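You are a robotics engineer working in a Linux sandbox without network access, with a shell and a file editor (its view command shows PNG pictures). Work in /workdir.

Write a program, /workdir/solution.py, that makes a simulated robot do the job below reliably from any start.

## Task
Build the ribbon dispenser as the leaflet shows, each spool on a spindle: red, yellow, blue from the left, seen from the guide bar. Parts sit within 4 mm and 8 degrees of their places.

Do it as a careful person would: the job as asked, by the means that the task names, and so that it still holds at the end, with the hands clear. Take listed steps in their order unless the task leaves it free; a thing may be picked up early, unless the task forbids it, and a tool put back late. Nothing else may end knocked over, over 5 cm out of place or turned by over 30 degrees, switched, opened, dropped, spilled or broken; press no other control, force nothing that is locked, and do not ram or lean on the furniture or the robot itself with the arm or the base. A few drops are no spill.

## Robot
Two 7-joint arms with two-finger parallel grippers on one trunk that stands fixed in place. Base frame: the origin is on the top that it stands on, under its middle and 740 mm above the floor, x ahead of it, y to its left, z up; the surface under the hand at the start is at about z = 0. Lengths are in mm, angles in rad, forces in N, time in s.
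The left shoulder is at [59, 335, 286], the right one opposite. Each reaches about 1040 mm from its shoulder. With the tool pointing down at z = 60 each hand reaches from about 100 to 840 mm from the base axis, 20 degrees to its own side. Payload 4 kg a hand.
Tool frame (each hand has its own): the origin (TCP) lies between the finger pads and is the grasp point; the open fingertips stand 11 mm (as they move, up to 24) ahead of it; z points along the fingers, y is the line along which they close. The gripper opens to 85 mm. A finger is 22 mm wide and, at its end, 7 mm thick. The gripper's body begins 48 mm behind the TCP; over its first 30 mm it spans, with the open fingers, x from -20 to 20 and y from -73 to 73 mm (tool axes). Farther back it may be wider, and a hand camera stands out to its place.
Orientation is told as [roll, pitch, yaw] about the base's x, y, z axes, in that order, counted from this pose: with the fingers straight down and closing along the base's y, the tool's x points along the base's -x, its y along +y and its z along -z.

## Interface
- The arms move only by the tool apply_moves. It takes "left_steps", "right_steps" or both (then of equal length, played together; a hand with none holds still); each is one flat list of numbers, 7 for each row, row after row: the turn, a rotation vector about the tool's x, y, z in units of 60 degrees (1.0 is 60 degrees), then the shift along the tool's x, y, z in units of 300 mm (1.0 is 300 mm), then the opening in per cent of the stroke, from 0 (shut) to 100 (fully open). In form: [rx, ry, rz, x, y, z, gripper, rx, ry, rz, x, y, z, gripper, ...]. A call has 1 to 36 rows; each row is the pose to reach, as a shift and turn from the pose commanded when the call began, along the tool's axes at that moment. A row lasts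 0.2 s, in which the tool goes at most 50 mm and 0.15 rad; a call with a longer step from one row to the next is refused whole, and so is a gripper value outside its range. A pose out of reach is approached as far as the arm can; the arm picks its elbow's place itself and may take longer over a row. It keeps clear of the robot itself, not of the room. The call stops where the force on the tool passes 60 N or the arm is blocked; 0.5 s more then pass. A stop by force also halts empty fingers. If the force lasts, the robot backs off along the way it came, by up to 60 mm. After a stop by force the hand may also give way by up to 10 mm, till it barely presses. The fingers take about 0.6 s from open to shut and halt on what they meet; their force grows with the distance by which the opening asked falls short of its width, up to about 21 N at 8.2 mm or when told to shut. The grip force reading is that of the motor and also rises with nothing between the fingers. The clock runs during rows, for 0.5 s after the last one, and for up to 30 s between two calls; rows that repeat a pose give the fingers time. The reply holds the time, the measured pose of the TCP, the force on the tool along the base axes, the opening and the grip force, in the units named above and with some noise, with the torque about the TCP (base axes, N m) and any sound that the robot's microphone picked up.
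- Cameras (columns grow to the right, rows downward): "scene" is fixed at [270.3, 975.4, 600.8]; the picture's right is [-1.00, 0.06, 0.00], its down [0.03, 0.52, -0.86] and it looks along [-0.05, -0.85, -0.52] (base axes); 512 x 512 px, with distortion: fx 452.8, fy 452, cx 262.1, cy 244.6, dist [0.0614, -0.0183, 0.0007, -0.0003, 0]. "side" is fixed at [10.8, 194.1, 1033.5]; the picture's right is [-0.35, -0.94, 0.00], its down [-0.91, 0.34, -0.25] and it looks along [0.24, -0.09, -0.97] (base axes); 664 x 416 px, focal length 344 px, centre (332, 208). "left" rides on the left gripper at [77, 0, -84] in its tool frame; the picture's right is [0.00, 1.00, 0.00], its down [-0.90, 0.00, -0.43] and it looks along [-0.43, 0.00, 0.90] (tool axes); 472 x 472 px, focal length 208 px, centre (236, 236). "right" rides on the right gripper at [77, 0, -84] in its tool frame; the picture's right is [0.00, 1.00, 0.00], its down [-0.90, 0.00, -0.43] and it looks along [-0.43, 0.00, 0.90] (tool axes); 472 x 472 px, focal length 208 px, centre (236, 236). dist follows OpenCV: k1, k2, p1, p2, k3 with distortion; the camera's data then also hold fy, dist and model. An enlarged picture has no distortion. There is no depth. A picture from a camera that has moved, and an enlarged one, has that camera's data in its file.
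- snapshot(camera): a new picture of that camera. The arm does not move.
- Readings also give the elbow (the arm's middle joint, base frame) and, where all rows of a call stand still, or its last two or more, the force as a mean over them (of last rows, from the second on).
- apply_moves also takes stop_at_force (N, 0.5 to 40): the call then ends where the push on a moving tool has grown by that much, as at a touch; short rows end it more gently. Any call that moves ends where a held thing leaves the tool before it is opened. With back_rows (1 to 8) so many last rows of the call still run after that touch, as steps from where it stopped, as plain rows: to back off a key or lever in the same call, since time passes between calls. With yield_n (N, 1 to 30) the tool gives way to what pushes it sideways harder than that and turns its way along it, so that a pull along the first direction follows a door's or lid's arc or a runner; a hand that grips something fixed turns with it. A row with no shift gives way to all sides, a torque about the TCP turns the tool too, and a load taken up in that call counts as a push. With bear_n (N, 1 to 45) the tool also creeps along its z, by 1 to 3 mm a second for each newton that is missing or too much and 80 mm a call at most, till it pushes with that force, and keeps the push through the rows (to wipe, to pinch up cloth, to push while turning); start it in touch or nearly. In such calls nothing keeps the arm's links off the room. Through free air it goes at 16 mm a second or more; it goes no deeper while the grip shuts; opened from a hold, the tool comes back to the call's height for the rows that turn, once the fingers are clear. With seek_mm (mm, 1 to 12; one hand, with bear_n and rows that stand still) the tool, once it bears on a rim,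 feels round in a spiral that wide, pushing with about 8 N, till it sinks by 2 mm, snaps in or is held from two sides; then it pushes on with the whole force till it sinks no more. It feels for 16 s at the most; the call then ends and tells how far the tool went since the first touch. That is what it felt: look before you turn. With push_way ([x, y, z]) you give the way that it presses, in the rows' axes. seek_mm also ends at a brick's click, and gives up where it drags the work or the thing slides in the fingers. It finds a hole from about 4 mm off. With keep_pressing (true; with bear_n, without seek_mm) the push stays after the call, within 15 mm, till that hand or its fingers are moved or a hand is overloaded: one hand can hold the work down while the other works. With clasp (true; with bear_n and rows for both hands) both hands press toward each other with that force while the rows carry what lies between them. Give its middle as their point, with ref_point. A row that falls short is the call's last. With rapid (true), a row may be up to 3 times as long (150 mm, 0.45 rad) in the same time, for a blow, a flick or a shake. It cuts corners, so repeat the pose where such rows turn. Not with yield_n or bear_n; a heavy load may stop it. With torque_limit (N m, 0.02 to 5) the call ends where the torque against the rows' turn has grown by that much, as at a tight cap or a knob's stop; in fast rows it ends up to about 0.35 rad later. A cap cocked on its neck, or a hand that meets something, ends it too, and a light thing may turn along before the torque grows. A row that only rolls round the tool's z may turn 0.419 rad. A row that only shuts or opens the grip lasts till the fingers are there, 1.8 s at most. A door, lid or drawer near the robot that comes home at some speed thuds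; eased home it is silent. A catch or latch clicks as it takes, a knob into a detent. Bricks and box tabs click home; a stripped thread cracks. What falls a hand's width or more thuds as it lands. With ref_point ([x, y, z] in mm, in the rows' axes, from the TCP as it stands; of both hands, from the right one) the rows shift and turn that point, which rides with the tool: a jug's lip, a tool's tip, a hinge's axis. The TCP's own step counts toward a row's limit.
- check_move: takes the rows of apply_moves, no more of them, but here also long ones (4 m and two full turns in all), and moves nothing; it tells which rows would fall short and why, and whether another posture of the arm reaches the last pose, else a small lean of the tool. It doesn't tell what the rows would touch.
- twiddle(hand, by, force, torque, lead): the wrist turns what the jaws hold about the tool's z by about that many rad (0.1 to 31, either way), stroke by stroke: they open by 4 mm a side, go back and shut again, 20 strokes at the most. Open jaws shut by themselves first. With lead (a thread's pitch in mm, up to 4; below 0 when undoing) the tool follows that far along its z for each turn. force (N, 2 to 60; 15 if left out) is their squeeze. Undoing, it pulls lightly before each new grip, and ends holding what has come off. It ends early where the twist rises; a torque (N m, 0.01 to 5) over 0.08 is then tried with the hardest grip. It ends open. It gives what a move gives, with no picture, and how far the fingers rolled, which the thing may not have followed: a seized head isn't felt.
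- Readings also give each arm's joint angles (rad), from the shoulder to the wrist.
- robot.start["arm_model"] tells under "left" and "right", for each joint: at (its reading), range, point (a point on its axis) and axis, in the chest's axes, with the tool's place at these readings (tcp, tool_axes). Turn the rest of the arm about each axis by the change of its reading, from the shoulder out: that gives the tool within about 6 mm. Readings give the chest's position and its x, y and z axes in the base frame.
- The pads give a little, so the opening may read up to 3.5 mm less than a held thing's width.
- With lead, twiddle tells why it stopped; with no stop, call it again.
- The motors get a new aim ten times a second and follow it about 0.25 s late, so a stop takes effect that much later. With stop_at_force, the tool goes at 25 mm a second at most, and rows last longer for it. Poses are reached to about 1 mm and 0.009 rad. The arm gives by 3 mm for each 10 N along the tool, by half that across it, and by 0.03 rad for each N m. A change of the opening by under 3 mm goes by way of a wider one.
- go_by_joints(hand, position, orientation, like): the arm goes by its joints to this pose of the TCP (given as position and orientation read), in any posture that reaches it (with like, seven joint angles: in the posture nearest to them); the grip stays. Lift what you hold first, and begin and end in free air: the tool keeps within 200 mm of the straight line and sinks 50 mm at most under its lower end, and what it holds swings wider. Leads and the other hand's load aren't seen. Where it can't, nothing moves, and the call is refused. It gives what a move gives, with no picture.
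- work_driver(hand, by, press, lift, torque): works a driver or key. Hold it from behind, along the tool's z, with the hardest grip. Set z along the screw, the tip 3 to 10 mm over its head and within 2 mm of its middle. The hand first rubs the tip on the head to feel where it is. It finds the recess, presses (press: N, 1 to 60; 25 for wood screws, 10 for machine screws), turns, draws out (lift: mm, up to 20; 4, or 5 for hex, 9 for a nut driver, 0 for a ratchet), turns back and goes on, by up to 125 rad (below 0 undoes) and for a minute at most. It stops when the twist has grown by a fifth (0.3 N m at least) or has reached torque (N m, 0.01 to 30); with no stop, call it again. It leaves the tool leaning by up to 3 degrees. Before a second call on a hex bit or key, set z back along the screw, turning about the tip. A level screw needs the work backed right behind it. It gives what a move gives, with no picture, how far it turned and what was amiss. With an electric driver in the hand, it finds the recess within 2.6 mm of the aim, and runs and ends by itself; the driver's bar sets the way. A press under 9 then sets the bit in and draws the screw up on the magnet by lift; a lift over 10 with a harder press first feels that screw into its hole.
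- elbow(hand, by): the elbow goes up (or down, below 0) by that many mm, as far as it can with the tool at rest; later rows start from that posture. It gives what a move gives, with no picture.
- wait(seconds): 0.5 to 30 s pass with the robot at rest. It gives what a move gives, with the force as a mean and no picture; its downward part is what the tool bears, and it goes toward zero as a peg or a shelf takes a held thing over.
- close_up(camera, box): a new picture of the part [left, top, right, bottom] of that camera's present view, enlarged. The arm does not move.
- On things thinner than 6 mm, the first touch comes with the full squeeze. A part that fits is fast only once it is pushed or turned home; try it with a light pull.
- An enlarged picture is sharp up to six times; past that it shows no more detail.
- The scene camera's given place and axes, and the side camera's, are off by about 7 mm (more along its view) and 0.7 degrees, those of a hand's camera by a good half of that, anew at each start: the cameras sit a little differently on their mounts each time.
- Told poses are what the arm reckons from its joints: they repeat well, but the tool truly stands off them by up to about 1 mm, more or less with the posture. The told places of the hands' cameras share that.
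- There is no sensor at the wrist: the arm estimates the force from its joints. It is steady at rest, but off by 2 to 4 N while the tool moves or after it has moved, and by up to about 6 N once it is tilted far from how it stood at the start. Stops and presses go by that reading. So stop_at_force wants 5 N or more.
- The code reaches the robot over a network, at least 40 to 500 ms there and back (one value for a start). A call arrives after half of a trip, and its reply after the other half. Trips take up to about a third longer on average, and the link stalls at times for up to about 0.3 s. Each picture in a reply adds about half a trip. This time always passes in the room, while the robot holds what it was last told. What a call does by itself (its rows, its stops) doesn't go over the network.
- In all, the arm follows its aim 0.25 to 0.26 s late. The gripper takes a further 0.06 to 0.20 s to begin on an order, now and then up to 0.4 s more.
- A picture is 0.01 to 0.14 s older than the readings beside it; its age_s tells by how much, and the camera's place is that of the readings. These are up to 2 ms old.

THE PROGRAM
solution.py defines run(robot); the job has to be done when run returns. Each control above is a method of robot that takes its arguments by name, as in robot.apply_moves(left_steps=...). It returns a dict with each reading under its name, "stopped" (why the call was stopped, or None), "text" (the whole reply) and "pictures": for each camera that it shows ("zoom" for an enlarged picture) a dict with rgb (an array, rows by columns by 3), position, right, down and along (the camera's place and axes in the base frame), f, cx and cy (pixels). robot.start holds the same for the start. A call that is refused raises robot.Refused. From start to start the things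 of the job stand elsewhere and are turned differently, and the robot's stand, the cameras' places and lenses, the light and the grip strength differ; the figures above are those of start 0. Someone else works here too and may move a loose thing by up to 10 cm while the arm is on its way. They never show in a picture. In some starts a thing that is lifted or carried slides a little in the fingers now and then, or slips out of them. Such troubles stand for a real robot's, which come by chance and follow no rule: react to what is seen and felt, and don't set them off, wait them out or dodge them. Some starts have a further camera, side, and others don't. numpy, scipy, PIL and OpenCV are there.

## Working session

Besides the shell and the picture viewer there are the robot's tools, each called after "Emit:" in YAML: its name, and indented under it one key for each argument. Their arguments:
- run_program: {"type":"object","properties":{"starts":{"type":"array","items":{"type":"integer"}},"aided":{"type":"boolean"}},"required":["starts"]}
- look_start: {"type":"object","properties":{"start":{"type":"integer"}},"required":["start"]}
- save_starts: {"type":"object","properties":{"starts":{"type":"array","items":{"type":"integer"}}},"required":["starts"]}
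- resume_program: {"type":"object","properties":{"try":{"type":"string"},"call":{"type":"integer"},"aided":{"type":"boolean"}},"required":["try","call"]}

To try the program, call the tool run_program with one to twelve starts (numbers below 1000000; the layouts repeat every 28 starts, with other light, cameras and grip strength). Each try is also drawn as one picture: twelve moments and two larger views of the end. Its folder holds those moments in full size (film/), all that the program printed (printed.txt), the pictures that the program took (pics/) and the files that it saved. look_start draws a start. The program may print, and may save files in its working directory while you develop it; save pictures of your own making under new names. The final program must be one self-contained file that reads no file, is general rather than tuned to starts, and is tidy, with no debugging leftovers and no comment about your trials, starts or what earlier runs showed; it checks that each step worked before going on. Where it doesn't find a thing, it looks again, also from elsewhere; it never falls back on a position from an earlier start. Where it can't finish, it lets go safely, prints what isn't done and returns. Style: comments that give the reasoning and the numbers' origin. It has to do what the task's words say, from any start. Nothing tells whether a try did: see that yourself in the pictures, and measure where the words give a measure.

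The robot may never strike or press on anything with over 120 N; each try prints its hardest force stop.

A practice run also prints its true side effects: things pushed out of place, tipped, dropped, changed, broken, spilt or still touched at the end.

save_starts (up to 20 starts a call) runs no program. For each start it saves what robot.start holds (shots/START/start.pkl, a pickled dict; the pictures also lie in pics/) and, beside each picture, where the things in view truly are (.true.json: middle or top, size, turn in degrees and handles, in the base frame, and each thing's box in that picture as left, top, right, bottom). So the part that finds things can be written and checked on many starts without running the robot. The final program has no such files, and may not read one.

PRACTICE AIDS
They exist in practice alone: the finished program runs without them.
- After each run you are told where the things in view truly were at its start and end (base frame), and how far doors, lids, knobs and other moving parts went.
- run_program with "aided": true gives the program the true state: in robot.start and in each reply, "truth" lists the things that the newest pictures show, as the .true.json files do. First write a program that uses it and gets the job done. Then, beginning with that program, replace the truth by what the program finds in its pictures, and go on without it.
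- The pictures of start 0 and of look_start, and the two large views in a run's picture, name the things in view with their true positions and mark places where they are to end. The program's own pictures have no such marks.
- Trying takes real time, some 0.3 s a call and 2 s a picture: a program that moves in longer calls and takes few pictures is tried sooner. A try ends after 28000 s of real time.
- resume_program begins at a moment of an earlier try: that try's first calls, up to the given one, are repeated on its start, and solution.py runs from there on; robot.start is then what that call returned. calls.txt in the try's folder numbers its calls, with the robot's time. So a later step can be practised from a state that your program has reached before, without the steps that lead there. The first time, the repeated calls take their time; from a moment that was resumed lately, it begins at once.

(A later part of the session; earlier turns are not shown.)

```bash
cd /workdir; cat src/30_view.py
```

```text
# ----------------------------------------------------------------------------------------------
# Pictures, and fitting a shape's edges to them.
# ----------------------------------------------------------------------------------------------


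class View:
    """A picture with its camera. `blockers` are the robot's own parts that may stand in it."""

    def __init__(self, picture, camera=None, blockers=(), balls=np.zeros((0, 4))):
        self.rgb = np.ascontiguousarray(picture["rgb"])
        self.size = np.array(self.rgb.shape[1::-1])
        self.f = float(picture["f"])
        self.centre = np.array([picture["cx"], picture["cy"]], float) - 0.5
        axes = np.transpose([picture["right"], picture["down"], picture["along"]])
        self.told = frame(Rotation.from_matrix(axes).as_matrix(), picture["position"])
        self.camera = self.told if camera is None else camera
        self.blockers, self.balls = list(blockers), balls

    @property
    def eye(self):
        return self.camera[:3, 3]

    def depth(self, points):
        return (points - self.eye) @ self.camera[:3, 2]

    def scale(self, point):
        """Pixels for a mm at this point."""
        return self.f / max(self.depth(point), 30.0)

    def project(self, points):
        local = (points - self.eye) @ self.camera[:3, :3]
        return local[..., :2] / np.maximum(local[..., 2:], 1e-3) * self.f + self.centre

    def contains(self, pixels, margin=3):
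        return ((pixels >= margin) & (pixels <= self.size - 1 - margin)).all(-1)

    def cover(self, things, spare, counts=lambda tint: True):
        """Mask of the pixels that the things cover, grown by `spare` pixels."""
        mask = np.zeros(self.rgb.shape[:2], np.uint8)
        for thing in things:
            for corners in itertools.compress(thing.shape.pieces, map(counts, thing.shape.tints)):
                corners = apply(thing.pose, corners)
                corners = corners[self.depth(corners) > 5]
                if len(corners) > 2:
                    pixels = np.clip(self.project(corners), -2e4, 2e4).round().astype(np.int32)
                    cv2.fillConvexPoly(mask, cv2.convexHull(pixels), 1)
        return cv2.dilate(mask, np.ones((2 * spare + 1,) * 2, np.uint8)) > 0

    def blocked(self):
        """Mask of the pixels that the robot covers, with 1.5 mm to spare round the fingers."""
        mask = self.cover(self.blockers, int(self.f / 120 * 1.5)).astype(np.uint8)
        for ball in self.balls:
            away = np.linalg.norm(ball[:3] - self.eye)
            if self.depth(ball[:3]) > ball[3]:
                axis = (ball[:3] - self.eye) / away
                u = unit(np.cross(axis, self.camera[:3, 0] + 0.1))
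                angle = np.arange(12)[:, None] * np.pi / 6
                rim = ball[:3] + 1.12 * ball[3] * (np.cos(angle) * u + np.sin(angle) * np.cross(axis, u))
                cv2.fillConvexPoly(mask, np.clip(self.project(rim), -2e4, 2e4).astype(np.int32), 1)
        return mask > 0

    def open_at(self, points):
        """Pixels of the points, and which of them are in the picture and clear of the robot."""
        pixels = self.project(points)
        seen = self.contains(pixels)
        column, row = np.moveaxis(pixels[seen].round().astype(int), -1, 0)
        seen[seen] = ~self.blocked[row, column]
        return pixels, seen

    def smooth(self):
        """A root evens out the contrast between dark wood and bright plastic."""
        return cv2.GaussianBlur(np.sqrt(self.rgb.astype(np.float32) + 12) * 20, (0, 0), 0.8)

    def grain(self):
        """The slope that the picture's grain alone gives."""
        return float(np.median(np.linalg.norm(np.diff(self.smooth[::4], axis=1), axis=2)))


def lookup(image, pixels):
    """The image's values at fractional pixels of any array shape."""
    flat = pixels.reshape(-1, 2).astype(np.float32)
    padded = np.resize(flat, (len(flat) // 1024 + 1, 1024, 2))
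    values = cv2.remap(image, padded, None, cv2.INTER_LINEAR, borderMode=cv2.BORDER_REPLICATE)
    return values.reshape(-1, *image.shape[2:])[:len(flat)].reshape(pixels.shape[:-1] + image.shape[2:])


class Traces:
    """A shape's visible edge points in one view, with the picture's slope across each of them."""

    STEP = 0.5      # pixels between the samples across an edge

    def __init__(self, view, shape, pose, others, reach, spacing=4.0):
        middle = apply(pose, shape.middle)
        scale = view.scale(middle)
        eye = apply(inverse(pose), view.eye)
        local, along = shape.edge_points(eye, max(spacing / scale, shape.radius / 60))
        points = apply(pose, local)
        pixels, keep = view.open_at(points)
        tangent = view.project(apply(pose, local + 0.1 * along)) - pixels
        keep &= np.linalg.norm(tangent, axis=1) > 0.025 * scale     # not seen end-on
        keep[keep] = ~shape.hides(local[keep], eye)
        for other in others:
            if keep.any():
                keep[keep] = ~other.hides(points[keep], view.eye)
        self.view, self.local, self.pixels = view, local[keep], pixels[keep]
        tangent = unit(tangent[keep])
        self.normal = tangent[:, ::-1] * (1, -1)
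        self.offsets = np.arange(-np.ceil(reach) - 1, np.ceil(reach) + 1.1, self.STEP)
        across = self.pixels[:, None] + self.offsets[:, None] * self.normal[:, None]
        profile = sum(lookup(view.smooth, across + k * tangent[:, None]) for k in (-1.5, 0, 1.5)) / 3
        self.slope = np.linalg.norm(profile[:, 2:] - profile[:, :-2], axis=2)
        self.offsets = self.offsets[1:-1]
        self.faint = 0.7 + 1.3 * view.grain
        # Two edges within 3 pixels blur into one line that lies on neither.
        self.lone = np.ones(len(self.local), bool)
        a, b = cKDTree(self.pixels).query_pairs(spacing, output_type="ndarray").T
        gap = np.abs(((self.pixels[a] - self.pixels[b]) * self.normal[a]).sum(1))
        crowded = (gap > 0.6) & (gap < 3)
        self.lone[a[crowded]] = self.lone[b[crowded]] = False

    def rates(self, pose):
        """Pixels across the edge for each unit of the six parts of a twist of the pose."""
        view, points = self.view, apply(pose, self.local)
        ray = (view.project(points) - view.centre) / view.f
        pull = np.c_[self.normal, -(self.normal * ray).sum(1)] * (view.f / view.depth(points))[:, None]
        pull = pull @ view.camera[:3, :3].T
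        return np.c_[pull, np.cross(points - pose[:3, 3], pull)]

    def moved(self, pose):
        """How far across its edge each point lies at another pose, in pixels."""
        return ((self.view.project(apply(pose, self.local)) - self.pixels) * self.normal).sum(1)

    def peaks(self):
        """Where the slope peaks, to a fraction of a pixel, and how clearly (0 to 1)."""
        left, mid, right = self.slope[:, :-2], self.slope[:, 1:-1], self.slope[:, 2:]
        is_peak = (mid >= left) & (mid > right) & (mid > self.faint)
        # A sharpened picture has faint echoes beside each strong edge.
        is_peak &= mid > 0.3 * maximum_filter1d(mid, 13, axis=1)
        place = self.offsets[1:-1] + self.STEP / 2 * (left - right) / np.minimum(left - 2 * mid + right, -1e-6)
        return place, is_peak * np.minimum(mid / (4 * self.faint), 1.0)

    def misses(self, pose, tolerance):
        """For each point the way to the likeliest edge in the picture, and that edge's weight."""
        place, clarity = self.peaks
        miss = place - self.moved(pose)[:, None]
        weight = clarity * np.maximum(1 - (miss / tolerance) ** 2, 0) ** 2
        rows, best = np.arange(len(miss)), weight.argmax(1)
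        return miss[rows, best], weight[rows, best]


Fit = collections.namedtuple("Fit", "pose support count variance")


def best_nudge(traces, pose, freedom, steps=9):
    """Try a grid over the twists (rows of `freedom`); the one that lays most points on edges wins."""
    grid = np.array(list(itertools.product(np.linspace(-1, 1, steps), repeat=len(freedom))))
    twists, score = grid @ freedom, -0.02 * (grid ** 2).sum(1)
    count = sum(len(trace.local) for trace in traces)
    for trace in traces:
        rates = trace.rates(pose)
        blur = np.abs(rates @ freedom.T).mean() / (steps - 1) / trace.STEP
        _, clarity = trace.peaks
        near = gaussian_filter1d(clarity, 1.5 + blur, axis=1) * (1.5 + blur) * 2.5
        index = ((twists @ rates.T - trace.offsets[1]) / trace.STEP).round().astype(int)
        index = np.clip(index, 0, near.shape[1] - 1)
        score += np.minimum(near, 1)[np.arange(len(rates)), index].sum(1) / count
    return nudged(pose, twists[score.argmax()])


def fit_edges(shape, pose, views, doubt, others=(), search=None):
    """Fit the pose to the pictures' edges.

    doubt: how far the pose may be off, as the standard deviations of the six parts of a twist, or
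    as six twists in rows. search: up to four twists over which a grid is tried first.
    The fit's support is the share of the visible edge points that lie on an edge in the pictures,
    its variance the covariance of the twist by which it may still be off.
    """
    doubt = np.diag(doubt) if np.ndim(doubt) == 1 else doubt
    stiffness = np.linalg.inv(doubt.T @ doubt)
    start = pose

    def traces_at(reach_mm, least_pixels, spacing=4.0):
        middle = apply(pose, shape.middle)
        found = [Traces(view, shape, pose, others, reach_mm * view.scale(middle) + least_pixels, spacing)
                 for view in views if view.depth(middle) > 40]
        return [trace for trace in found if len(trace.local) > 3]

    if search is not None:
        for share in (1.0, 0.35):
            freedom = np.array(search) * share
            reach = np.linalg.norm(freedom[:, :3].sum(0)) + shape.radius * np.linalg.norm(freedom[:, 3:])
            traces = traces_at(reach, 3, 6.0)
            if traces:
                pose = best_nudge(traces, pose, freedom, 11 if len(freedom) < 4 else 7)
    for tolerance_mm, least_pixels in ((1.2, 2.5), (0.5, 2.0), (0.1, 1.5)):
        traces = traces_at(tolerance_mm, least_pixels + 1)
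        if not traces:
            return Fit(start, 0.0, 0, doubt.T @ doubt)
        for _ in range(4):
            # A line's points share their errors, so each counts as if it were off by a pixel.
            normal, pull = stiffness.copy(), stiffness @ twist_between(pose, start)
            for trace in traces:
                tolerance = tolerance_mm * trace.view.scale(pose[:3, 3]) + least_pixels
                miss, weight = trace.misses(pose, tolerance)
                weight = weight * np.where(trace.lone, 1.0, 0.15)
                rates = trace.rates(pose)
                normal += rates.T @ (rates * weight[:, None])
                pull += rates.T @ (weight * miss)
            pose = nudged(pose, np.linalg.solve(normal, pull))
    on_edge = np.concatenate([trace.misses(pose, 2.0)[1] > 0.15 for trace in traces])
    return Fit(pose, on_edge.mean(), len(on_edge), np.linalg.inv(normal))
```

```bash
cd /workdir; cat src/35_find.py src/40_arm.py
```

```text
# ----------------------------------------------------------------------------------------------
# Finding things: sort the pixels by colour, let all pictures vote on which places in space hold
# that colour, slide the shape over the votes, and let its edges confirm the best places.
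# ----------------------------------------------------------------------------------------------

# Warmth (log red over blue) and greenness, counted from the table's colour in the same picture,
# which takes the camera's colour cast out. Paler tones are what blur makes of a narrow ribbon.
HUES = [("table", 0.0, 0.0), ("white", 0.27, -0.01), ("walnut", 0.57, -0.09), ("beech", 0.58, 0.0),
        ("brass", 0.85, 0.11), ("yellow", 1.1, 0.22), ("red", 1.1, -0.47), ("red", 0.8, -0.3),
        ("blue", -0.4, -0.01)]
ALIKE = {"brass": ("brass", "yellow", "beech"), "yellow": ("yellow", "brass"), "steel": ("white",),
         "print": [name for name, _, _ in HUES[1:]]}
CELL = 4.0


@functools.lru_cache(maxsize=32)
def hue_names(view):
    """For each pixel of a whole view, the name of the nearest of the HUES."""
    blurred = cv2.GaussianBlur(view.rgb.astype(np.float32), (0, 0), 0.7)
    red, green, blue = np.log(blurred + 4).transpose(2, 0, 1)
    warmth, greenness = red - blue - 0.2 * green, green - (red + blue) / 2      # shade is bluer
    # The table is the coldest of the large surfaces.
    table = ~view.blocked & (warmth < np.percentile(warmth[~view.blocked], 12) + 0.06)
    warmth, greenness = warmth - np.median(warmth[table]), greenness - np.median(greenness[table])
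    nearest = np.argmin([(warmth - w) ** 2 + (3 * (greenness - g)) ** 2 for _, w, g in HUES], axis=0)
    return np.array([name for name, _, _ in HUES])[nearest]


def hues_of(tint):
    return set(ALIKE.get(tint, [tint]))


def votes(view, colour, known):
    """Two pictures: each pixel's vote for or against this colour, and the weight of its voice.

    A known thing may stand before what is sought, so its pixels speak only softly against it,
    and not at all where they have the same colour.
    """
    names, wanted = hue_names(view), hues_of(colour)
    like, table = np.isin(names, list(wanted)), names == "table"
    covered = view.cover(known, 1) & ~table
    voice = np.where(covered & ~like, 0.2, 1.0) * ~view.blocked
    voice[view.cover(known, 2, lambda tint: hues_of(tint) & wanted) & ~table] = 0
    voice[[0, -1]] = voice[:, [0, -1]] = 0
    return np.dstack([voice * (1.0 * like - (table | (covered & ~like))), voice]).astype(np.float32)


class Poll:
    """What the pictures think of points in space: from -1 (empty) to 1 (of the colour)."""

    def __init__(self, views, colour, known):
        self.ballots = [(view, votes(view, colour, known)) for view in views]

    def __call__(self, points):
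        # A near view, which shows more detail, has the louder voice.
        tally = sum(lookup(ballot, view.project(points)) * np.minimum(
            view.f / np.linalg.norm(points - view.eye, axis=-1, keepdims=True), 1.0) ** 2
            for view, ballot in self.ballots)
        return (tally[..., 0] / (tally[..., 1] + 0.05)).astype(np.float32)


def layers(shape, stance):
    """Heights at which a shape that rests in this stance is compared with the votes."""
    heights = apply(stance, shape.corners)[:, 2]
    low, high = heights.min(), min(heights.max(), 130.0)
    count = 2 if high - low < 25 else 4
    return low + (high - low) * (np.arange(count) + 0.5) / count


def stencil(shape, stance, height, cell):
    """The shape's cut at this height counts for, a halo round the cut counts against."""
    reach = int(shape.radius * 1.1 / cell) + 5
    steps = np.arange(-reach, reach + 1) * cell
    points = np.stack(np.meshgrid(steps, steps, [height]), -1)[:, :, 0]
    distance = shape.distance(apply(inverse(stance), points))
    inside, halo = distance < 0.5, (distance > 1.5 * cell) & (distance < 3.6 * cell)
    return (inside / max(inside.sum(), 1) - 0.5 * halo / halo.sum()).astype(np.float32)


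def likely_poses(shape, stance, poll, area):
    """(score, pose) for the best places and headings of the shape in this stance; 1.5 is perfect."""
    cell = CELL * (2.5 if shape is LEAFLET else 1)
    xs, ys = (np.arange(low, high, cell) for low, high in zip(*area))
    headings = np.arange(0, 360, 360 / np.clip(round(shape.radius / cell / 2) * 8, 24, 72))
    scores = np.zeros((len(headings), len(ys), len(xs)), np.float32)
    heights = layers(shape, stance)
    for height in heights:
        opinion = poll(np.stack(np.meshgrid(xs, ys, [height]), -1)[:, :, 0])
        pattern = stencil(shape, stance, height, cell)
        middle = (len(pattern) // 2,) * 2
        for score, degrees in zip(scores, headings):
            turned = cv2.warpAffine(pattern, cv2.getRotationMatrix2D(middle, -degrees, 1), pattern.shape)
            score += cv2.filter2D(opinion, -1, turned, borderType=cv2.BORDER_CONSTANT) / len(heights)
    peaks = np.argwhere((scores == maximum_filter(scores, (5, 7, 7), mode="wrap")) & (scores > 0.3))
    found = [(scores[k, j, i], on_table(xs[i], ys[j], headings[k] * DEG) @ stance) for k, j, i in peaks]
    found = sorted(found, key=lambda entry: -entry[0])[:6]
    if shape is LEAFLET:        # it faces the robot; the votes hardly tell how far back it stands
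        found = [entry for entry in found if entry[1][:2, 1] @ entry[1][:2, 3] > 0][:2]
        return [(score, pose @ shift(y=back) @ turn(z=yaw)) for score, pose in found
                for back in (0, 20, 40, 60) for yaw in (-0.04, 0.04)]
    if found and shape in SPOOLS.values():      # a blob of ribbon hardly tells which way it faces
        score, pose = found[0]
        return found[:2] + [(score, pose @ turn(*stance[2, :3] * k * np.pi / 8)) for k in range(1, 8)]
    return found


def slide_twists(reach, angle):
    """Twists along the table and about the vertical, for the grid search of fit_edges."""
    return [(reach, 0, 0, 0, 0, 0), (0, reach, 0, 0, 0, 0), (0, 0, 0, 0, 0, angle)]


def find(shape, stances, views, known, area, least_support):
    """The best fit of the shape in the area (two corners), or None if nothing there is like it."""
    best, best_merit, poll = None, 1.0, Poll(views, shape.colour, known)
    reach = 7.0 + shape.radius / 20
    for stance in stances:
        for score, pose in likely_poses(shape, stance, poll, area):
            fit = fit_edges(shape, pose, views, (reach, reach, 0.5, 0.005, 0.005, 0.15), known,
                            slide_twists(reach, min(0.25, 1.3 * reach / shape.radius)))
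            merit = score + fit.support * fit.count / (fit.count + shape.radius / 3)
            note_find(score, fit)
            if merit > best_merit and fit.support > least_support:
                best, best_merit = fit, merit
    return best

# ----------------------------------------------------------------------------------------------
# Arms: kinematics from robot.start["arm_model"], and balls round the links for collisions.
# ----------------------------------------------------------------------------------------------

TOOL_DOWN = frame(np.diag([-1.0, 1.0, -1.0]))       # the orientation that reads [0, 0, 0]
SWIVELS = np.array([0, 15, -15, 30, -30, 50, -50]) * DEG    # of the elbow, from straight up


def balls_along(start, end, radius):
    count = int(np.linalg.norm(np.subtract(end, start)) / radius) + 2
    return np.c_[np.linspace(start, end, count), np.full(count, radius)]


# In the tool frame: the hand camera, the box opposite it, the wrist's own sensor, the wrist.
HAND_BALLS = np.vstack([[(84, 0, -95, 22), (58, 0, -108, 12), (-43, 0, -90, 22), (-43, 0, -106, 22)],
                        balls_along((66, -30, -150), (66, 30, -150), 23),
                        balls_along((0, 0, -120), (0, 0, -270), 41)])
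# The fingers at any opening, as the other hand has to reckon with them.
FINGER_BALLS = np.vstack([balls_along((0, -50, -60), (0, 50, -60), 34), balls_along((0, -40, -5), (0, 40, -5), 34)])


def about(axis, angles):
    """Rotation matrices about one axis, or one axis for each angle."""
    return Rotation.from_rotvec(np.asarray(angles)[:, None] * axis).as_matrix()


def zyz_angles(rotations):
    """Angles about z, y, z; of the two solutions, the one with the smaller first angle."""
    first = np.arctan2(rotations[:, 1, 2], rotations[:, 0, 2])
    second = np.arccos(np.clip(rotations[:, 2, 2], -1, 1))
    third = np.arctan2(rotations[:, 2, 1], -rotations[:, 2, 0])
    flip = np.abs(first) > np.pi / 2
    return wrapped(first + flip * np.pi), np.where(flip, -second, second), wrapped(third + flip * np.pi)


def wrapped(angle):
    return (angle + np.pi) % (2 * np.pi) - np.pi


class Arm:
    """With all joints at zero the arm stands upright, its joints about z, y, z, y, z, y, z."""

    def __init__(self, model, chest):
        undo, self.points, self.axes = chest, [], []
        for axis, point, angle in zip(model["axis"], model["point"], model["at"]):
            axis, point = unit(np.array(axis, float)), np.array(point, float)
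            self.points.append(apply(undo, point))
            self.axes.append(undo[:3, :3] @ axis)
            undo = undo @ shift(*point) @ turn(*(-angle * axis)) @ shift(*-point)
        tool_axes = Rotation.from_matrix(np.array(model["tool_axes"]).T).as_matrix()
        self.home = undo @ frame(tool_axes, model["tcp"])
        self.low, self.high = np.array(model["range"]).T
        self.signs = np.sign([axis[2 - k % 2] for k, axis in enumerate(self.axes)])
        x, y = self.points[0][:2]
        self.shoulder, elbow, wrist = (np.array([x, y, self.points[k][2]]) for k in (1, 3, 5))
        self.upper, self.fore = elbow[2] - self.shoulder[2], wrist[2] - elbow[2]
        self.hand = self.home[2, 3] - wrist[2]
        side = np.array([0, 20.0, 0])
        groups = [(1, balls_along((x, y, 30), self.shoulder - 60 * UP, 47)),
                  (1, balls_along(self.shoulder - side, self.shoulder + side, 50)),
                  (3, balls_along(self.shoulder + 70 * UP, elbow - 70 * UP, 50)),
                  (4, balls_along(elbow - side, elbow + side, 51)),
                  (5, balls_along(elbow + 70 * UP, wrist - 55 * UP, 44)),
                  (6, balls_along(wrist - 0.7 * side, wrist + 0.7 * side, 41)),
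                  (7, np.c_[apply(self.home, HAND_BALLS[:, :3]), HAND_BALLS[:, 3]])]
        self.link_of = np.concatenate([np.full(len(balls), link) for link, balls in groups])
        balls = np.vstack([balls for _, balls in groups])
        self.centres, self.radii = balls[:, :3], balls[:, 3]

    def links(self, postures):
        """For each posture, how the fixed foot and the seven links have moved from zero."""
        moved = [np.tile(np.eye(4), (len(postures), 1, 1))]
        for axis, point, angles in zip(self.axes, self.points, np.transpose(postures)):
            joint = moved[0].copy()
            joint[:, :3, :3] = about(axis, angles)
            joint[:, :3, 3] = point - joint[:, :3, :3] @ point
            moved.append(moved[-1] @ joint)
        return np.stack(moved, 1)

    def tools(self, postures):
        return self.links(postures)[:, 7] @ self.home

    def balls(self, postures):
        moved = self.links(postures)[:, self.link_of]
        return np.einsum("pbij,bj->pbi", moved[..., :3, :3], self.centres) + moved[..., :3, 3]

    def within(self, posture):
        return bool(np.all((posture > self.low + 0.02) & (posture < self.high - 0.02)))

    def solve(self, poses, swivels):
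        """Postures for the poses, and their least room to a joint's end (below 0: out of reach).

        The closed form takes the joint axes to meet. They miss by some mm, so the wrist's aim is
        corrected by what the first answer falls short.
        """
        y_axis = np.array([0.0, 1.0, 0.0])
        aim = poses[:, :3, 3] - self.hand * poses[:, :3, 2] - self.shoulder
        for _ in range(2):
            span = np.linalg.norm(aim, axis=1)
            cosine = (span ** 2 - self.upper ** 2 - self.fore ** 2) / (2 * self.upper * self.fore)
            bend = np.arccos(np.clip(cosine, -1, 1))
            lift = np.arccos(aim[:, 2] / span) - np.arctan2(self.fore * np.sin(bend),
                                                            self.upper + self.fore * np.cos(bend))
            azimuth = np.arctan2(aim[:, 1], aim[:, 0])
            facing = about(UP, azimuth)
            upper = about(unit(aim), swivels) @ facing @ about(y_axis, lift)
            first, second, third = zyz_angles(facing.transpose(0, 2, 1) @ upper)
            rest = (upper @ about(y_axis, bend)).transpose(0, 2, 1) @ poses[:, :3, :3] @ self.home[:3, :3].T
            postures = np.c_[wrapped(azimuth + first), second, third, bend,
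                             np.transpose(zyz_angles(rest))] * self.signs
            aim = aim + poses[:, :3, 3] - self.tools(postures)[:, :3, 3]
        room = np.minimum(postures - self.low, self.high - postures)
        room[:, 3] = np.minimum(room[:, 3] * 3, bend - 0.3)     # a nearly straight arm tracks badly
        room[:, 6] -= 0.25      # near its end the robot spares this joint by swinging the elbow
        return postures, room.min(1)
```

```bash
cd /workdir; cat src/50_hand.py src/55_scene.py src/58_grasp.py
```

```text
# ----------------------------------------------------------------------------------------------
# One hand: its moves, its grip and its camera.
# ----------------------------------------------------------------------------------------------

ROW_SHIFT, ROW_TURN, MOST_ROWS = 45.0, 0.14, 36      # a little under what a row may take
SHARPEST_BOX = 472 / 6                                # an enlargement is sharp up to six times


class Trouble(Exception):
    """A step did not go as planned; the job looks round again and goes on from what it sees."""


class Hopeless(Exception):
    """The job cannot be finished."""


class Hand:
    def __init__(self, robot, side):
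        self.robot, self.side, self.other = robot, side, None
        start = robot.start
        chest = frame(np.transpose(start["chest axes"]), start["chest position"])
        self.arm = Arm(start["arm_model"][side], chest)
        self.read(start)
        self.aim, self.opening = self.pose, min(STROKE, self.width)
        self.mount = inverse(self.pose) @ View(start["pictures"][side]).told
        self.load = None        # what it holds, as a Thing in the tool frame
        self.grasp, self.park = None, self.posture

    def read(self, reply):
        side = self.side
        rotation = Rotation.from_euler("xyz", reply[side + "_orientation"]).as_matrix()
        self.pose = frame(rotation, reply[side + "_position"]) @ TOOL_DOWN
        self.posture = np.array(reply[side + "_joint angles"], float)
        self.width = float(reply[side + "_width"])
        self.force = np.array(reply.get(side + "_mean force", reply[side + "_contact_force"]), float)

    def rows_to(self, poses, opening):
        """The flat list that apply_moves takes: steps from the present aim, along the tool's axes."""
        back, rows = inverse(self.aim), []
        for pose in poses:
            step = back @ pose
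            rows += [*rotation_vector(step) / (60 * DEG), *step[:3, 3] / 300, 100 * opening / STROKE]
        return [float(number) for number in rows]

    def follow(self, poses, opening=None, **options):
        """Play one row for each pose. Returns why it was stopped, or None."""
        self.opening = self.opening if opening is None else float(np.clip(opening, 0, STROKE))
        for first in range(0, len(poses), MOST_ROWS):
            part = poses[first:first + MOST_ROWS]
            reply = self.robot.apply_moves(**{self.side + "_steps": self.rows_to(part, self.opening)},
                                           **options)
            self.read(reply)
            stopped = reply["stopped"]
            if not stopped and "out of reach" in reply["text"] and apart(self.pose, part[-1])[0] > 3:
                stopped = "out of reach"
            self.aim = self.pose if stopped else part[-1]
            if stopped:
                return stopped
        return None

    def line(self, goal, step=ROW_SHIFT, start=None):
        """Poses along the straight way from the aim to the goal."""
        start = self.aim if start is None else start
        twist = twist_between(start, goal)
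        count = int(max(np.linalg.norm(twist[:3]) / step, np.linalg.norm(twist[3:]) / ROW_TURN)) + 1
        return [nudged(start, twist * (k + 1) / count) for k in range(count)]

    def move(self, goal, step=ROW_SHIFT, opening=None, rest=0, **options):
        return self.follow(self.line(goal, step) + [goal] * rest, opening, **options)

    def grip(self, opening):
        return self.follow([self.aim] * 2, opening)

    def swing(self, pose, posture):
        """Go by the joints. Returns why it was stopped or refused, or None."""
        angles = Rotation.from_matrix((pose @ TOOL_DOWN)[:3, :3]).as_euler("xyz")
        try:
            reply = self.robot.go_by_joints(hand=self.side, position=pose[:3, 3].tolist(),
                                            orientation=angles.tolist(), like=posture.tolist())
        except self.robot.Refused as refusal:
            return f"refused: {refusal}"
        self.read(reply)
        self.aim = self.pose if reply["stopped"] else pose
        return reply["stopped"]

    def balls(self, posture=None):
        posture = self.posture if posture is None else posture
        fingers = apply(self.arm.tools(posture[None])[0], FINGER_BALLS[:, :3])
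        return np.vstack([np.c_[self.arm.balls(posture[None])[0], self.arm.radii],
                          np.c_[fingers, FINGER_BALLS[:, 3]]])

    def hanging_posture(self, radius, height, azimuth=0.0, wrist=0.0):
        """The posture with the tool straight down, this far from the column."""
        x, y = self.arm.shoulder[:2] + radius * np.array([np.cos(azimuth), np.sin(azimuth)])
        pose = shift(x, y, height) @ turn(z=azimuth + np.pi) @ TOOL_DOWN
        return np.r_[self.arm.solve(pose[None], np.zeros(1))[0][0, :6], wrist]

    def parked(self):
        return np.abs(self.posture - self.park)[:6].max() < 0.25

    def held(self):
        """The load where it is now: a list of one Thing, or of none."""
        return [] if self.load is None else [Thing(self.load.name, self.load.shape, self.pose @ self.load.pose)]

    def view_of(self, picture):
        fingers = Thing("fingers", hand_shape(round(min(self.width, STROKE))), self.pose)
        balls = np.vstack([self.balls()[np.flatnonzero(self.arm.link_of < 7)], self.other.balls()])
        view = View(picture, self.pose @ self.mount, [fingers, MAST], balls)
        view.hand, view.tool = self, self.pose
        return view

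    def look(self, points=None):
        """A picture: the whole view, or enlarged to what shows these points."""
        if points is None:
            return self.view_of(self.robot.snapshot(camera=self.side)["pictures"][self.side])
        whole = View(self.robot.start["pictures"][self.side], self.pose @ self.mount)
        pixels = np.clip(whole.project(np.array(points)), 0, whole.size)
        low, high = pixels.min(0), pixels.max(0)
        half = np.clip((high - low).max() + 12, SHARPEST_BOX, whole.size.min()) / 2
        middle = np.clip((low + high) / 2, half, whole.size - half)
        box = [round(float(value)) for value in (*(middle - half), *(middle + half))]
        return self.view_of(self.robot.close_up(camera=self.side, box=box)["pictures"]["zoom"])


    def calibrate(self, views, thing):
        """Find how the camera truly sits on the hand, from its pictures of one thing on the table.

        With the right mount, pictures from all sides agree on where the thing is.
        Returns the thing's pose, or None if too few pictures show it well.
        """
        sightings = []
        for view in views:
            fit = fit_edges(thing.shape, thing.pose, [view], (15, 15, 8, 0.04, 0.04, 0.08),
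                            search=slide_twists(14, 0.06))
            fit = fit_edges(thing.shape, fit.pose, [view], (8, 8, 8, 0.04, 0.04, 0.04))
            if fit.support > 0.6:
                wander = np.diag([0.2, 0.2, 0.2, 0.001, 0.001, 0.001]) ** 2     # of the arm's own reading
                weights = np.linalg.cholesky(np.linalg.inv(fit.variance + wander)).T
                sightings.append((view.tool, inverse(view.camera) @ fit.pose, weights))
        if len(sightings) < 3:
            return None

        def unpack(numbers):
            return (self.mount @ nudged(np.eye(4), numbers[:6]),
                    on_table(*numbers[6:]))

        def misfit(numbers):
            mount, pose = unpack(numbers)
            return np.concatenate([numbers[:6] / (4, 4, 4, 0.008, 0.008, 0.008)] + [    # the stated play
                weights @ twist_between(pose, tool @ mount @ seen) for tool, seen, weights in sightings])

        guess = np.r_[np.zeros(6), thing.pose[:2, 3], heading(thing.pose)]
        solved = least_squares(misfit, guess, loss="soft_l1", x_scale="jac")
        note("calibrate", self.side, len(sightings), solved.x[:3], solved.x[3:6] * 1e3, np.abs(solved.fun).max())
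        self.mount, pose = unpack(solved.x)
        return pose

# ----------------------------------------------------------------------------------------------
# What stands where, and ways for the arms between it. The robot keeps clear of itself but not
# of the room, so every move is checked here first.
# ----------------------------------------------------------------------------------------------

ARM_MARGIN = 6.0        # on top of the balls, which are a little larger than the links
TRAVEL_MARGIN = 16.0    # round the fingers and their load, between the places of work
NEAREST, FARTHEST = 255.0, 690.0    # how far from its column a hand can hang straight down

Way = collections.namedtuple("Way", "cost at empty loaded empty_posture loaded_posture")


def thinned(points, cell):
    return points[np.unique(np.floor(points / cell), axis=0, return_index=True)[1]]


def hanging(x, y, z, yaw):
    return shift(x, y, z) @ turn(z=yaw) @ TOOL_DOWN


def outline(width=STROKE / 2, load=None):
    """Sparse points on the fingers and on what they hold (a Thing in the tool frame)."""
    points = hand_points(round(width))
    return thinned(points if load is None else np.vstack([points, apply(load.pose, load.shape.filling)]), 14)


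class Scene:
    def __init__(self):
        self.things = []
        self.fence = np.array([[0.0, 0.0, -1e4]])      # lines (a, b, c); inside, a x + b y + c < 0

    def fence_in(self, views, hands):
        """Where the table shows no wall stands, so the arms stay within the outline of what showed."""
        points = [hand.arm.shoulder[:2] + (x, y) for hand in hands for x in (-130, 130) for y in (-100, 100)]
        points += [corner[:2] for thing in self.things for corner in thing.bounds()]
        for view in views:
            table = (hue_names(view) == "table") & ~view.blocked
            table &= view.rgb[..., 1] > 0.7 * np.median(view.rgb[..., 1][table])   # dark grey is bluish too
            rows, columns = np.nonzero(cv2.erode(table.astype(np.uint8), np.ones((7, 7), np.uint8))[::4, ::4])
            rays = np.c_[(4 * np.c_[columns, rows] - view.centre) / view.f, np.ones(len(rows))] @ view.camera[:3, :3].T
            rays = rays[rays[:, 2] < -0.3]
            points += list(view.eye[:2] - rays[:, :2] * view.eye[2] / rays[:, 2:])
        self.fence = ConvexHull(points).equations

    def room(self, hand, postures, points, margin, spared=(), other=None):
        """For each posture, the least room in mm that is left beyond the margins.

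        points ride with the tool; other is the other arm's posture, if not its present one.
        """
        arm, partner = hand.arm, hand.other
        balls, tools = arm.balls(postures), arm.tools(postures)
        moving, far_end, near_end = arm.link_of > 1, arm.link_of > 5, arm.link_of < 4
        riding = np.einsum("pij,nj->pni", tools[:, :3, :3], points) + tools[:, None, :3, 3]
        centres = np.concatenate([balls[:, moving], riding], 1)
        radii = np.r_[arm.radii[moving] + ARM_MARGIN, np.full(len(points), margin)]
        # From the robot's own parts, the fingers too keep the arm's margin.
        extra = np.tile(np.maximum(ARM_MARGIN - radii, 0), (len(postures), 1))
        gaps = np.minimum(centres[..., 2], -(centres[..., :2] @ self.fence[:, :2].T + self.fence[:, 2]).max(-1))
        for thing in [MAST, *self.things]:
            near = np.linalg.norm(centres - thing.middle, axis=2) < thing.shape.radius + radii + 20
            if thing not in spared and near.any():
                gaps[near] = np.minimum(gaps[near], (thing.distance(centres[near]) - extra[near] * (thing is MAST)))
        fixed = partner.balls(other)
        robot = (cdist(centres.reshape(-1, 3), fixed[:, :3]) - fixed[:, 3]).min(1).reshape(gaps.shape)
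        own = np.r_[far_end[moving], np.ones(len(points), bool)]
        for k in range(len(postures)):
            to_own = (cdist(centres[k, own], balls[k, near_end]) - arm.radii[near_end]).min(1)
            robot[k, own] = np.minimum(robot[k, own], to_own)
        return (np.minimum(gaps, robot - extra) - radii).min(1)

    def way(self, hand, at, empty, loaded, width, load, part):
        """How the hand can come to the part at the pose `at` and leave it, or None.

        empty and loaded are the corners of the two paths, as shifts from `at` out to free air.
        The cost grows as the room to obstacles and to the joints' ends gets scarce. The other
        arm is taken to be parked.
        """
        corners = np.array([*empty[::-1], np.zeros(3), *loaded])
        legs = [np.linspace(a, b, int(np.linalg.norm(b - a) / 15) + 2) for a, b in zip(corners, corners[1:])]
        poses = np.tile(at, (sum(map(len, legs)), 1, 1))
        poses[:, :3, 3] += np.vstack(legs)
        turning_point = sum(map(len, legs[:len(empty)]))
        solved, slack = hand.arm.solve(np.tile(poses, (len(SWIVELS), 1, 1)), np.repeat(SWIVELS, len(poses)))
        solved, slack = solved.reshape(len(SWIVELS), -1, 7), slack.reshape(len(SWIVELS), -1).min(1)
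        room = functools.partial(self.room, hand, other=hand.other.park)
        body = thinned(apply(load.pose, load.shape.filling), 6)
        for swivel, postures, spare in zip(SWIVELS, solved, slack):
            if spare < 0.04 or np.abs(np.diff(postures, axis=0)).max() > 0.4:
                WHY.append("ik")  #dev
                continue
            wide = room(postures, np.zeros((0, 3)), 0).min()
            if wide < 0:
                WHY.append("arm%.0f" % wide)  #dev
                continue
            seats = [thing for thing in self.things if thing.distance(apply(at, body)).min() < 4]
            # No other place of the elbow would help the fingers or the load.
            if (room(postures[:1], outline(width), TRAVEL_MARGIN) < 0
                    or room(postures[-1:], outline(load=load), TRAVEL_MARGIN) < 0
                    or room(postures[turning_point + 1:], body, 3, seats + [part]).min() < 0
                    or room(postures, hand_points(round(width)), 0.5, [part]).min() < 0):
                WHY.append("fingers %.1f %.1f %.1f %.1f" % (room(postures[:1], outline(width), TRAVEL_MARGIN)[0], room(postures[-1:], outline(load=load), TRAVEL_MARGIN)[0], room(postures[turning_point + 1:], body, 3, seats + [part]).min(), room(postures, hand_points(round(width)), 0.5, [part]).min()))  #dev
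                return None
            cost = abs(swivel) + max(0.0, 1 - wide / 20) + max(0.0, 1 - spare / 0.25)
            return Way(cost, at, empty, loaded, postures[0], postures[-1])
        return None

    def stepping_stones(self, hand, ends):
        """Postures to go by: the ends raised or drawn in and out, and rings round the column."""
        arm, poses = hand.arm, []
        tools = arm.tools(ends)
        for tool in tools:
            outward = unit((tool[:3, 3] - arm.shoulder) * (1, 1, 0))
            poses += [shift(*(out * outward + up * UP)) @ tool
                      for out in (0, 70, -70) for up in (0, 70, 160) if out or up]
        stones, slack = arm.solve(np.array(poses), np.zeros(len(poses)))
        stones = list(stones[slack > 0])
        for radius, height in ((290, 260), (400, 260), (300, 420), (230, 520)):
            ring = hand.hanging_posture(radius, height)
            for azimuth, wrist in itertools.product(np.arange(-150, 151, 30) * DEG, ends[:, 6]):
                stones.append(np.r_[azimuth * arm.signs[0], ring[1:6], wrist])
        return np.array(stones)

    def route(self, hand, goal):
        """Postures that lead to the goal, with a clear straight line in joint space between them."""
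        points = outline(hand.width, hand.load)
        ends = np.array([hand.posture, goal])
        # An end that is already closer than the margin may stay that close, but no closer.
        least = min(0.0, self.room(hand, ends, points, TRAVEL_MARGIN).min() - 2)

        def clear(a, b):
            sweep = np.abs(b - a) @ (700, 700, 500, 600, 300, 330, 130)     # mm for each rad, at most
            postures = np.linspace(a, b, int(sweep / 30) + 3)
            tools = hand.arm.tools(postures)
            track = tools[:, :3, 3]
            # What go_by_joints accepts, with some room: 200 mm off the line, 50 mm under its end.
            if np.linalg.norm(track - np.linspace(track[0], track[-1], len(track)), axis=1).max() > 150:
                return False
            if track[:, 2].min() < min(track[0, 2], track[-1, 2]) - 35:
                return False
            if hand.load is not None and hand.load.shape in SPOOLS.values():    # its spindle is loose
                slope = np.abs((tools @ hand.load.pose)[:, 2, 0])
                if slope.max() > max(slope[0], slope[-1]) + 4 * DEG:
                    return False
            return self.room(hand, postures, points, TRAVEL_MARGIN).min() >= least

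        if clear(*ends):
            return [goal]
        stones = self.stepping_stones(hand, ends)
        nodes = np.vstack([ends, stones[self.room(hand, stones, points, TRAVEL_MARGIN) > 0]])
        lengths, checked = cdist(nodes, nodes) + 0.5, set()
        for _ in range(300):        # the shortest way, with its legs checked only when it uses them
            total, before = dijkstra(lengths, indices=1, return_predecessors=True)
            if np.isinf(total[0]):
                break
            path = [0]
            while path[-1] != 1:
                path.append(before[path[-1]])
            for a, b in zip(path, path[1:]):
                if (a, b) not in checked and not clear(nodes[a], nodes[b]):
                    lengths[a, b] = lengths[b, a] = 0       # no leg
                    break
                checked.add((a, b))
            else:
                return list(nodes[path[1:]])
        raise Trouble(f"no clear way for the {hand.side} hand")

# ----------------------------------------------------------------------------------------------
# Grasps, and choosing the hand and the grasp for a step.
# ----------------------------------------------------------------------------------------------

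CARRY_HEIGHT = 115.0    # of a load's underside: over the finished dispenser (96 mm) and a margin
LEANS = np.array([0, 6, -6, 12, -12, 20, -20, 28, -28, 36, -36, 45, -45, 54, -54]) * DEG
FLIPS = (0.0, np.pi)
END_HOLD = 6.5          # how much of a spindle is between the pads

# The tool's pose in the part's frame, the width held, the openings to come with and to let go.
Grasp = collections.namedtuple("Grasp", "cost tool width opening release")
Plan = collections.namedtuple("Plan", "cost hand part grasp pick place")


def pinch(point, behind_tips, width, yaw, lean=0.0):
    """The tool that closes to this width on a point, that far behind the fingertips.

    At yaw 0 it closes along y. It leans about its closing line.
    """
    return shift(*point) @ turn(z=yaw) @ TOOL_DOWN @ turn(y=lean) @ shift(z=behind_tips - tip_ahead(width))


GRASPS = {
    # Across the thickness, 29 mm deep, so that the knuckles clear the next cheek. Best is over
    # the centre of mass; the back and the slope serve where something stands close.
    CHEEK: [Grasp(cost, pinch(point, 13, 14, np.pi / 2 + flip, lean), 14, 28, 23)
            for cost, point in ((0.0, (0, 4, 58)), (0.8, (0, 29, 54)), (1.2, (0, -12, 48)))
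            for lean in LEANS for flip in FLIPS],
    # By the last 6.5 mm of an end, which overhangs the rest by 8.5 mm.
    SPINDLE: [Grasp(0.0, pinch((21.5 - END_HOLD + PAD_HALF_WIDTH, 0, 0), 6, 12, flip), 12, 24, 19) for flip in FLIPS],
    # By the top 6 mm at its middle: deeper, a finger would not fit between bar and spool.
    BAR: [Grasp(abs(lean) * 4, pinch((0, 0, 6.9), 3, 7.6, 0, lean), 7.6, 24, 11.5) for lean in LEANS[:7]],
    # Across the ribbon, between the flanges.
    **{shape: [Grasp(abs(lean) * 5, pinch((0, 0, 0), 8, 53, 0, lean), 53, 64, 61) for lean in LEANS[[0, 3, 4, 5, 6]]]
       for shape in SPOOLS.values()},
}
ROUND = (SPINDLE, *SPOOLS.values())


def same_poses(shape, pose):
    """All poses in which the part looks as it does in this one."""
    if shape in ROUND:
        return [pose @ turn(x=roll) @ turn(z=flip) for roll in LEANS for flip in FLIPS]
    return [pose @ turn(z=flip) for flip in FLIPS[:2 if shape is BAR else 1]]


def levelled(pose):
    """A round part's pose, rolled about its axis until its z points up as far as it can."""
    return pose @ turn(x=np.arctan2(-pose[2, 1], pose[2, 2]))


def slant_of(tool):
    return np.arccos(np.clip(-tool[2, 2], -1, 1))


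def way_to(scene, hand, part, pose, grasp, placing):
    """The way to the part when it is at this pose: empty along the fingers, loaded straight up.

    A spindle goes into its spool lengthwise. Next to the mast, the way up may slant away from it.
    """
    at, shape = pose @ grasp.tool, part.shape
    width = grasp.release if placing else grasp.opening
    rise = (CARRY_HEIGHT - apply(pose, shape.corners)[:, 2].min()) * UP
    if placing and shape is SPINDLE:
        empty = loaded = [37 * np.sign(grasp.tool[0, 3]) * pose[:3, 0]]
    else:
        depth = tip_ahead(width) - apply(inverse(grasp.tool), shape.corners)[:, 2].min()
        empty = [-at[:3, 2] * min(depth + 10, 50)]
        loaded = [(50 if placing and shape in SPOOLS.values() else 20) * UP]
    load = Thing(part.name, shape, inverse(grasp.tool))
    for slant in (0, 50)[:1 + (np.hypot(*pose[:2, 3]) < 170)]:
        top = rise + slant * unit(pose[:3, 3] * (1, 1, 0) + (40, 0, 0))
        paths = ([*path, path[-1] * (1, 1, 0) + top] for path in (empty, loaded))
        way = scene.way(hand, at, *paths, width, load, part)
        if way is not None:
            return way
    return None


def best_way(scene, hand, part, pose, grasp, placing):
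    """The cheapest way over all poses that are the same to the part; upright tools are cheap."""
    best = None
    for same in sorted(same_poses(part.shape, pose), key=lambda same: slant_of(same @ grasp.tool)):
        cost = 2 * slant_of(same @ grasp.tool)
        if cost > 2.1 or (best is not None and cost >= best.cost):
            break
        if placing and part.shape is SPINDLE:       # the fingers end up behind it, pushing
            same = same @ shift(END_HOLD * np.sign(grasp.tool[0, 3]))
        way = way_to(scene, hand, part, same, grasp, placing)
        if way is not None and (best is None or cost + way.cost < best.cost):
            best = way._replace(cost=cost + way.cost)
    return best


def best_plans(scene, hands, part, targets):
    """For each target pose the cheapest way to take the part and bring it there, or None."""
    best = [None] * len(targets)

    def least_cost(option):
        hand, grasp = option
        lean = 0 if part.shape in ROUND else slant_of(grasp.tool)
        return grasp.cost + 4 * lean + (0.3 if hand.parked() else 0.0)

    for hand, grasp in sorted(itertools.product(hands, GRASPS[part.shape]), key=least_cost):
        hopeful = [k for k, plan in enumerate(best) if plan is None or plan.cost > least_cost((hand, grasp))]
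        pick = best_way(scene, hand, part, part.pose, grasp, False) if hopeful else None
        for k in hopeful if pick else []:
            place = best_way(scene, hand, part, targets[k], grasp, True)
            if place is not None:
                cost = grasp.cost + pick.cost + place.cost + (0.3 if hand.parked() else 0.0)
                if best[k] is None or cost < best[k].cost:
                    best[k] = Plan(cost, hand, part, grasp, pick, place)
    return best
```

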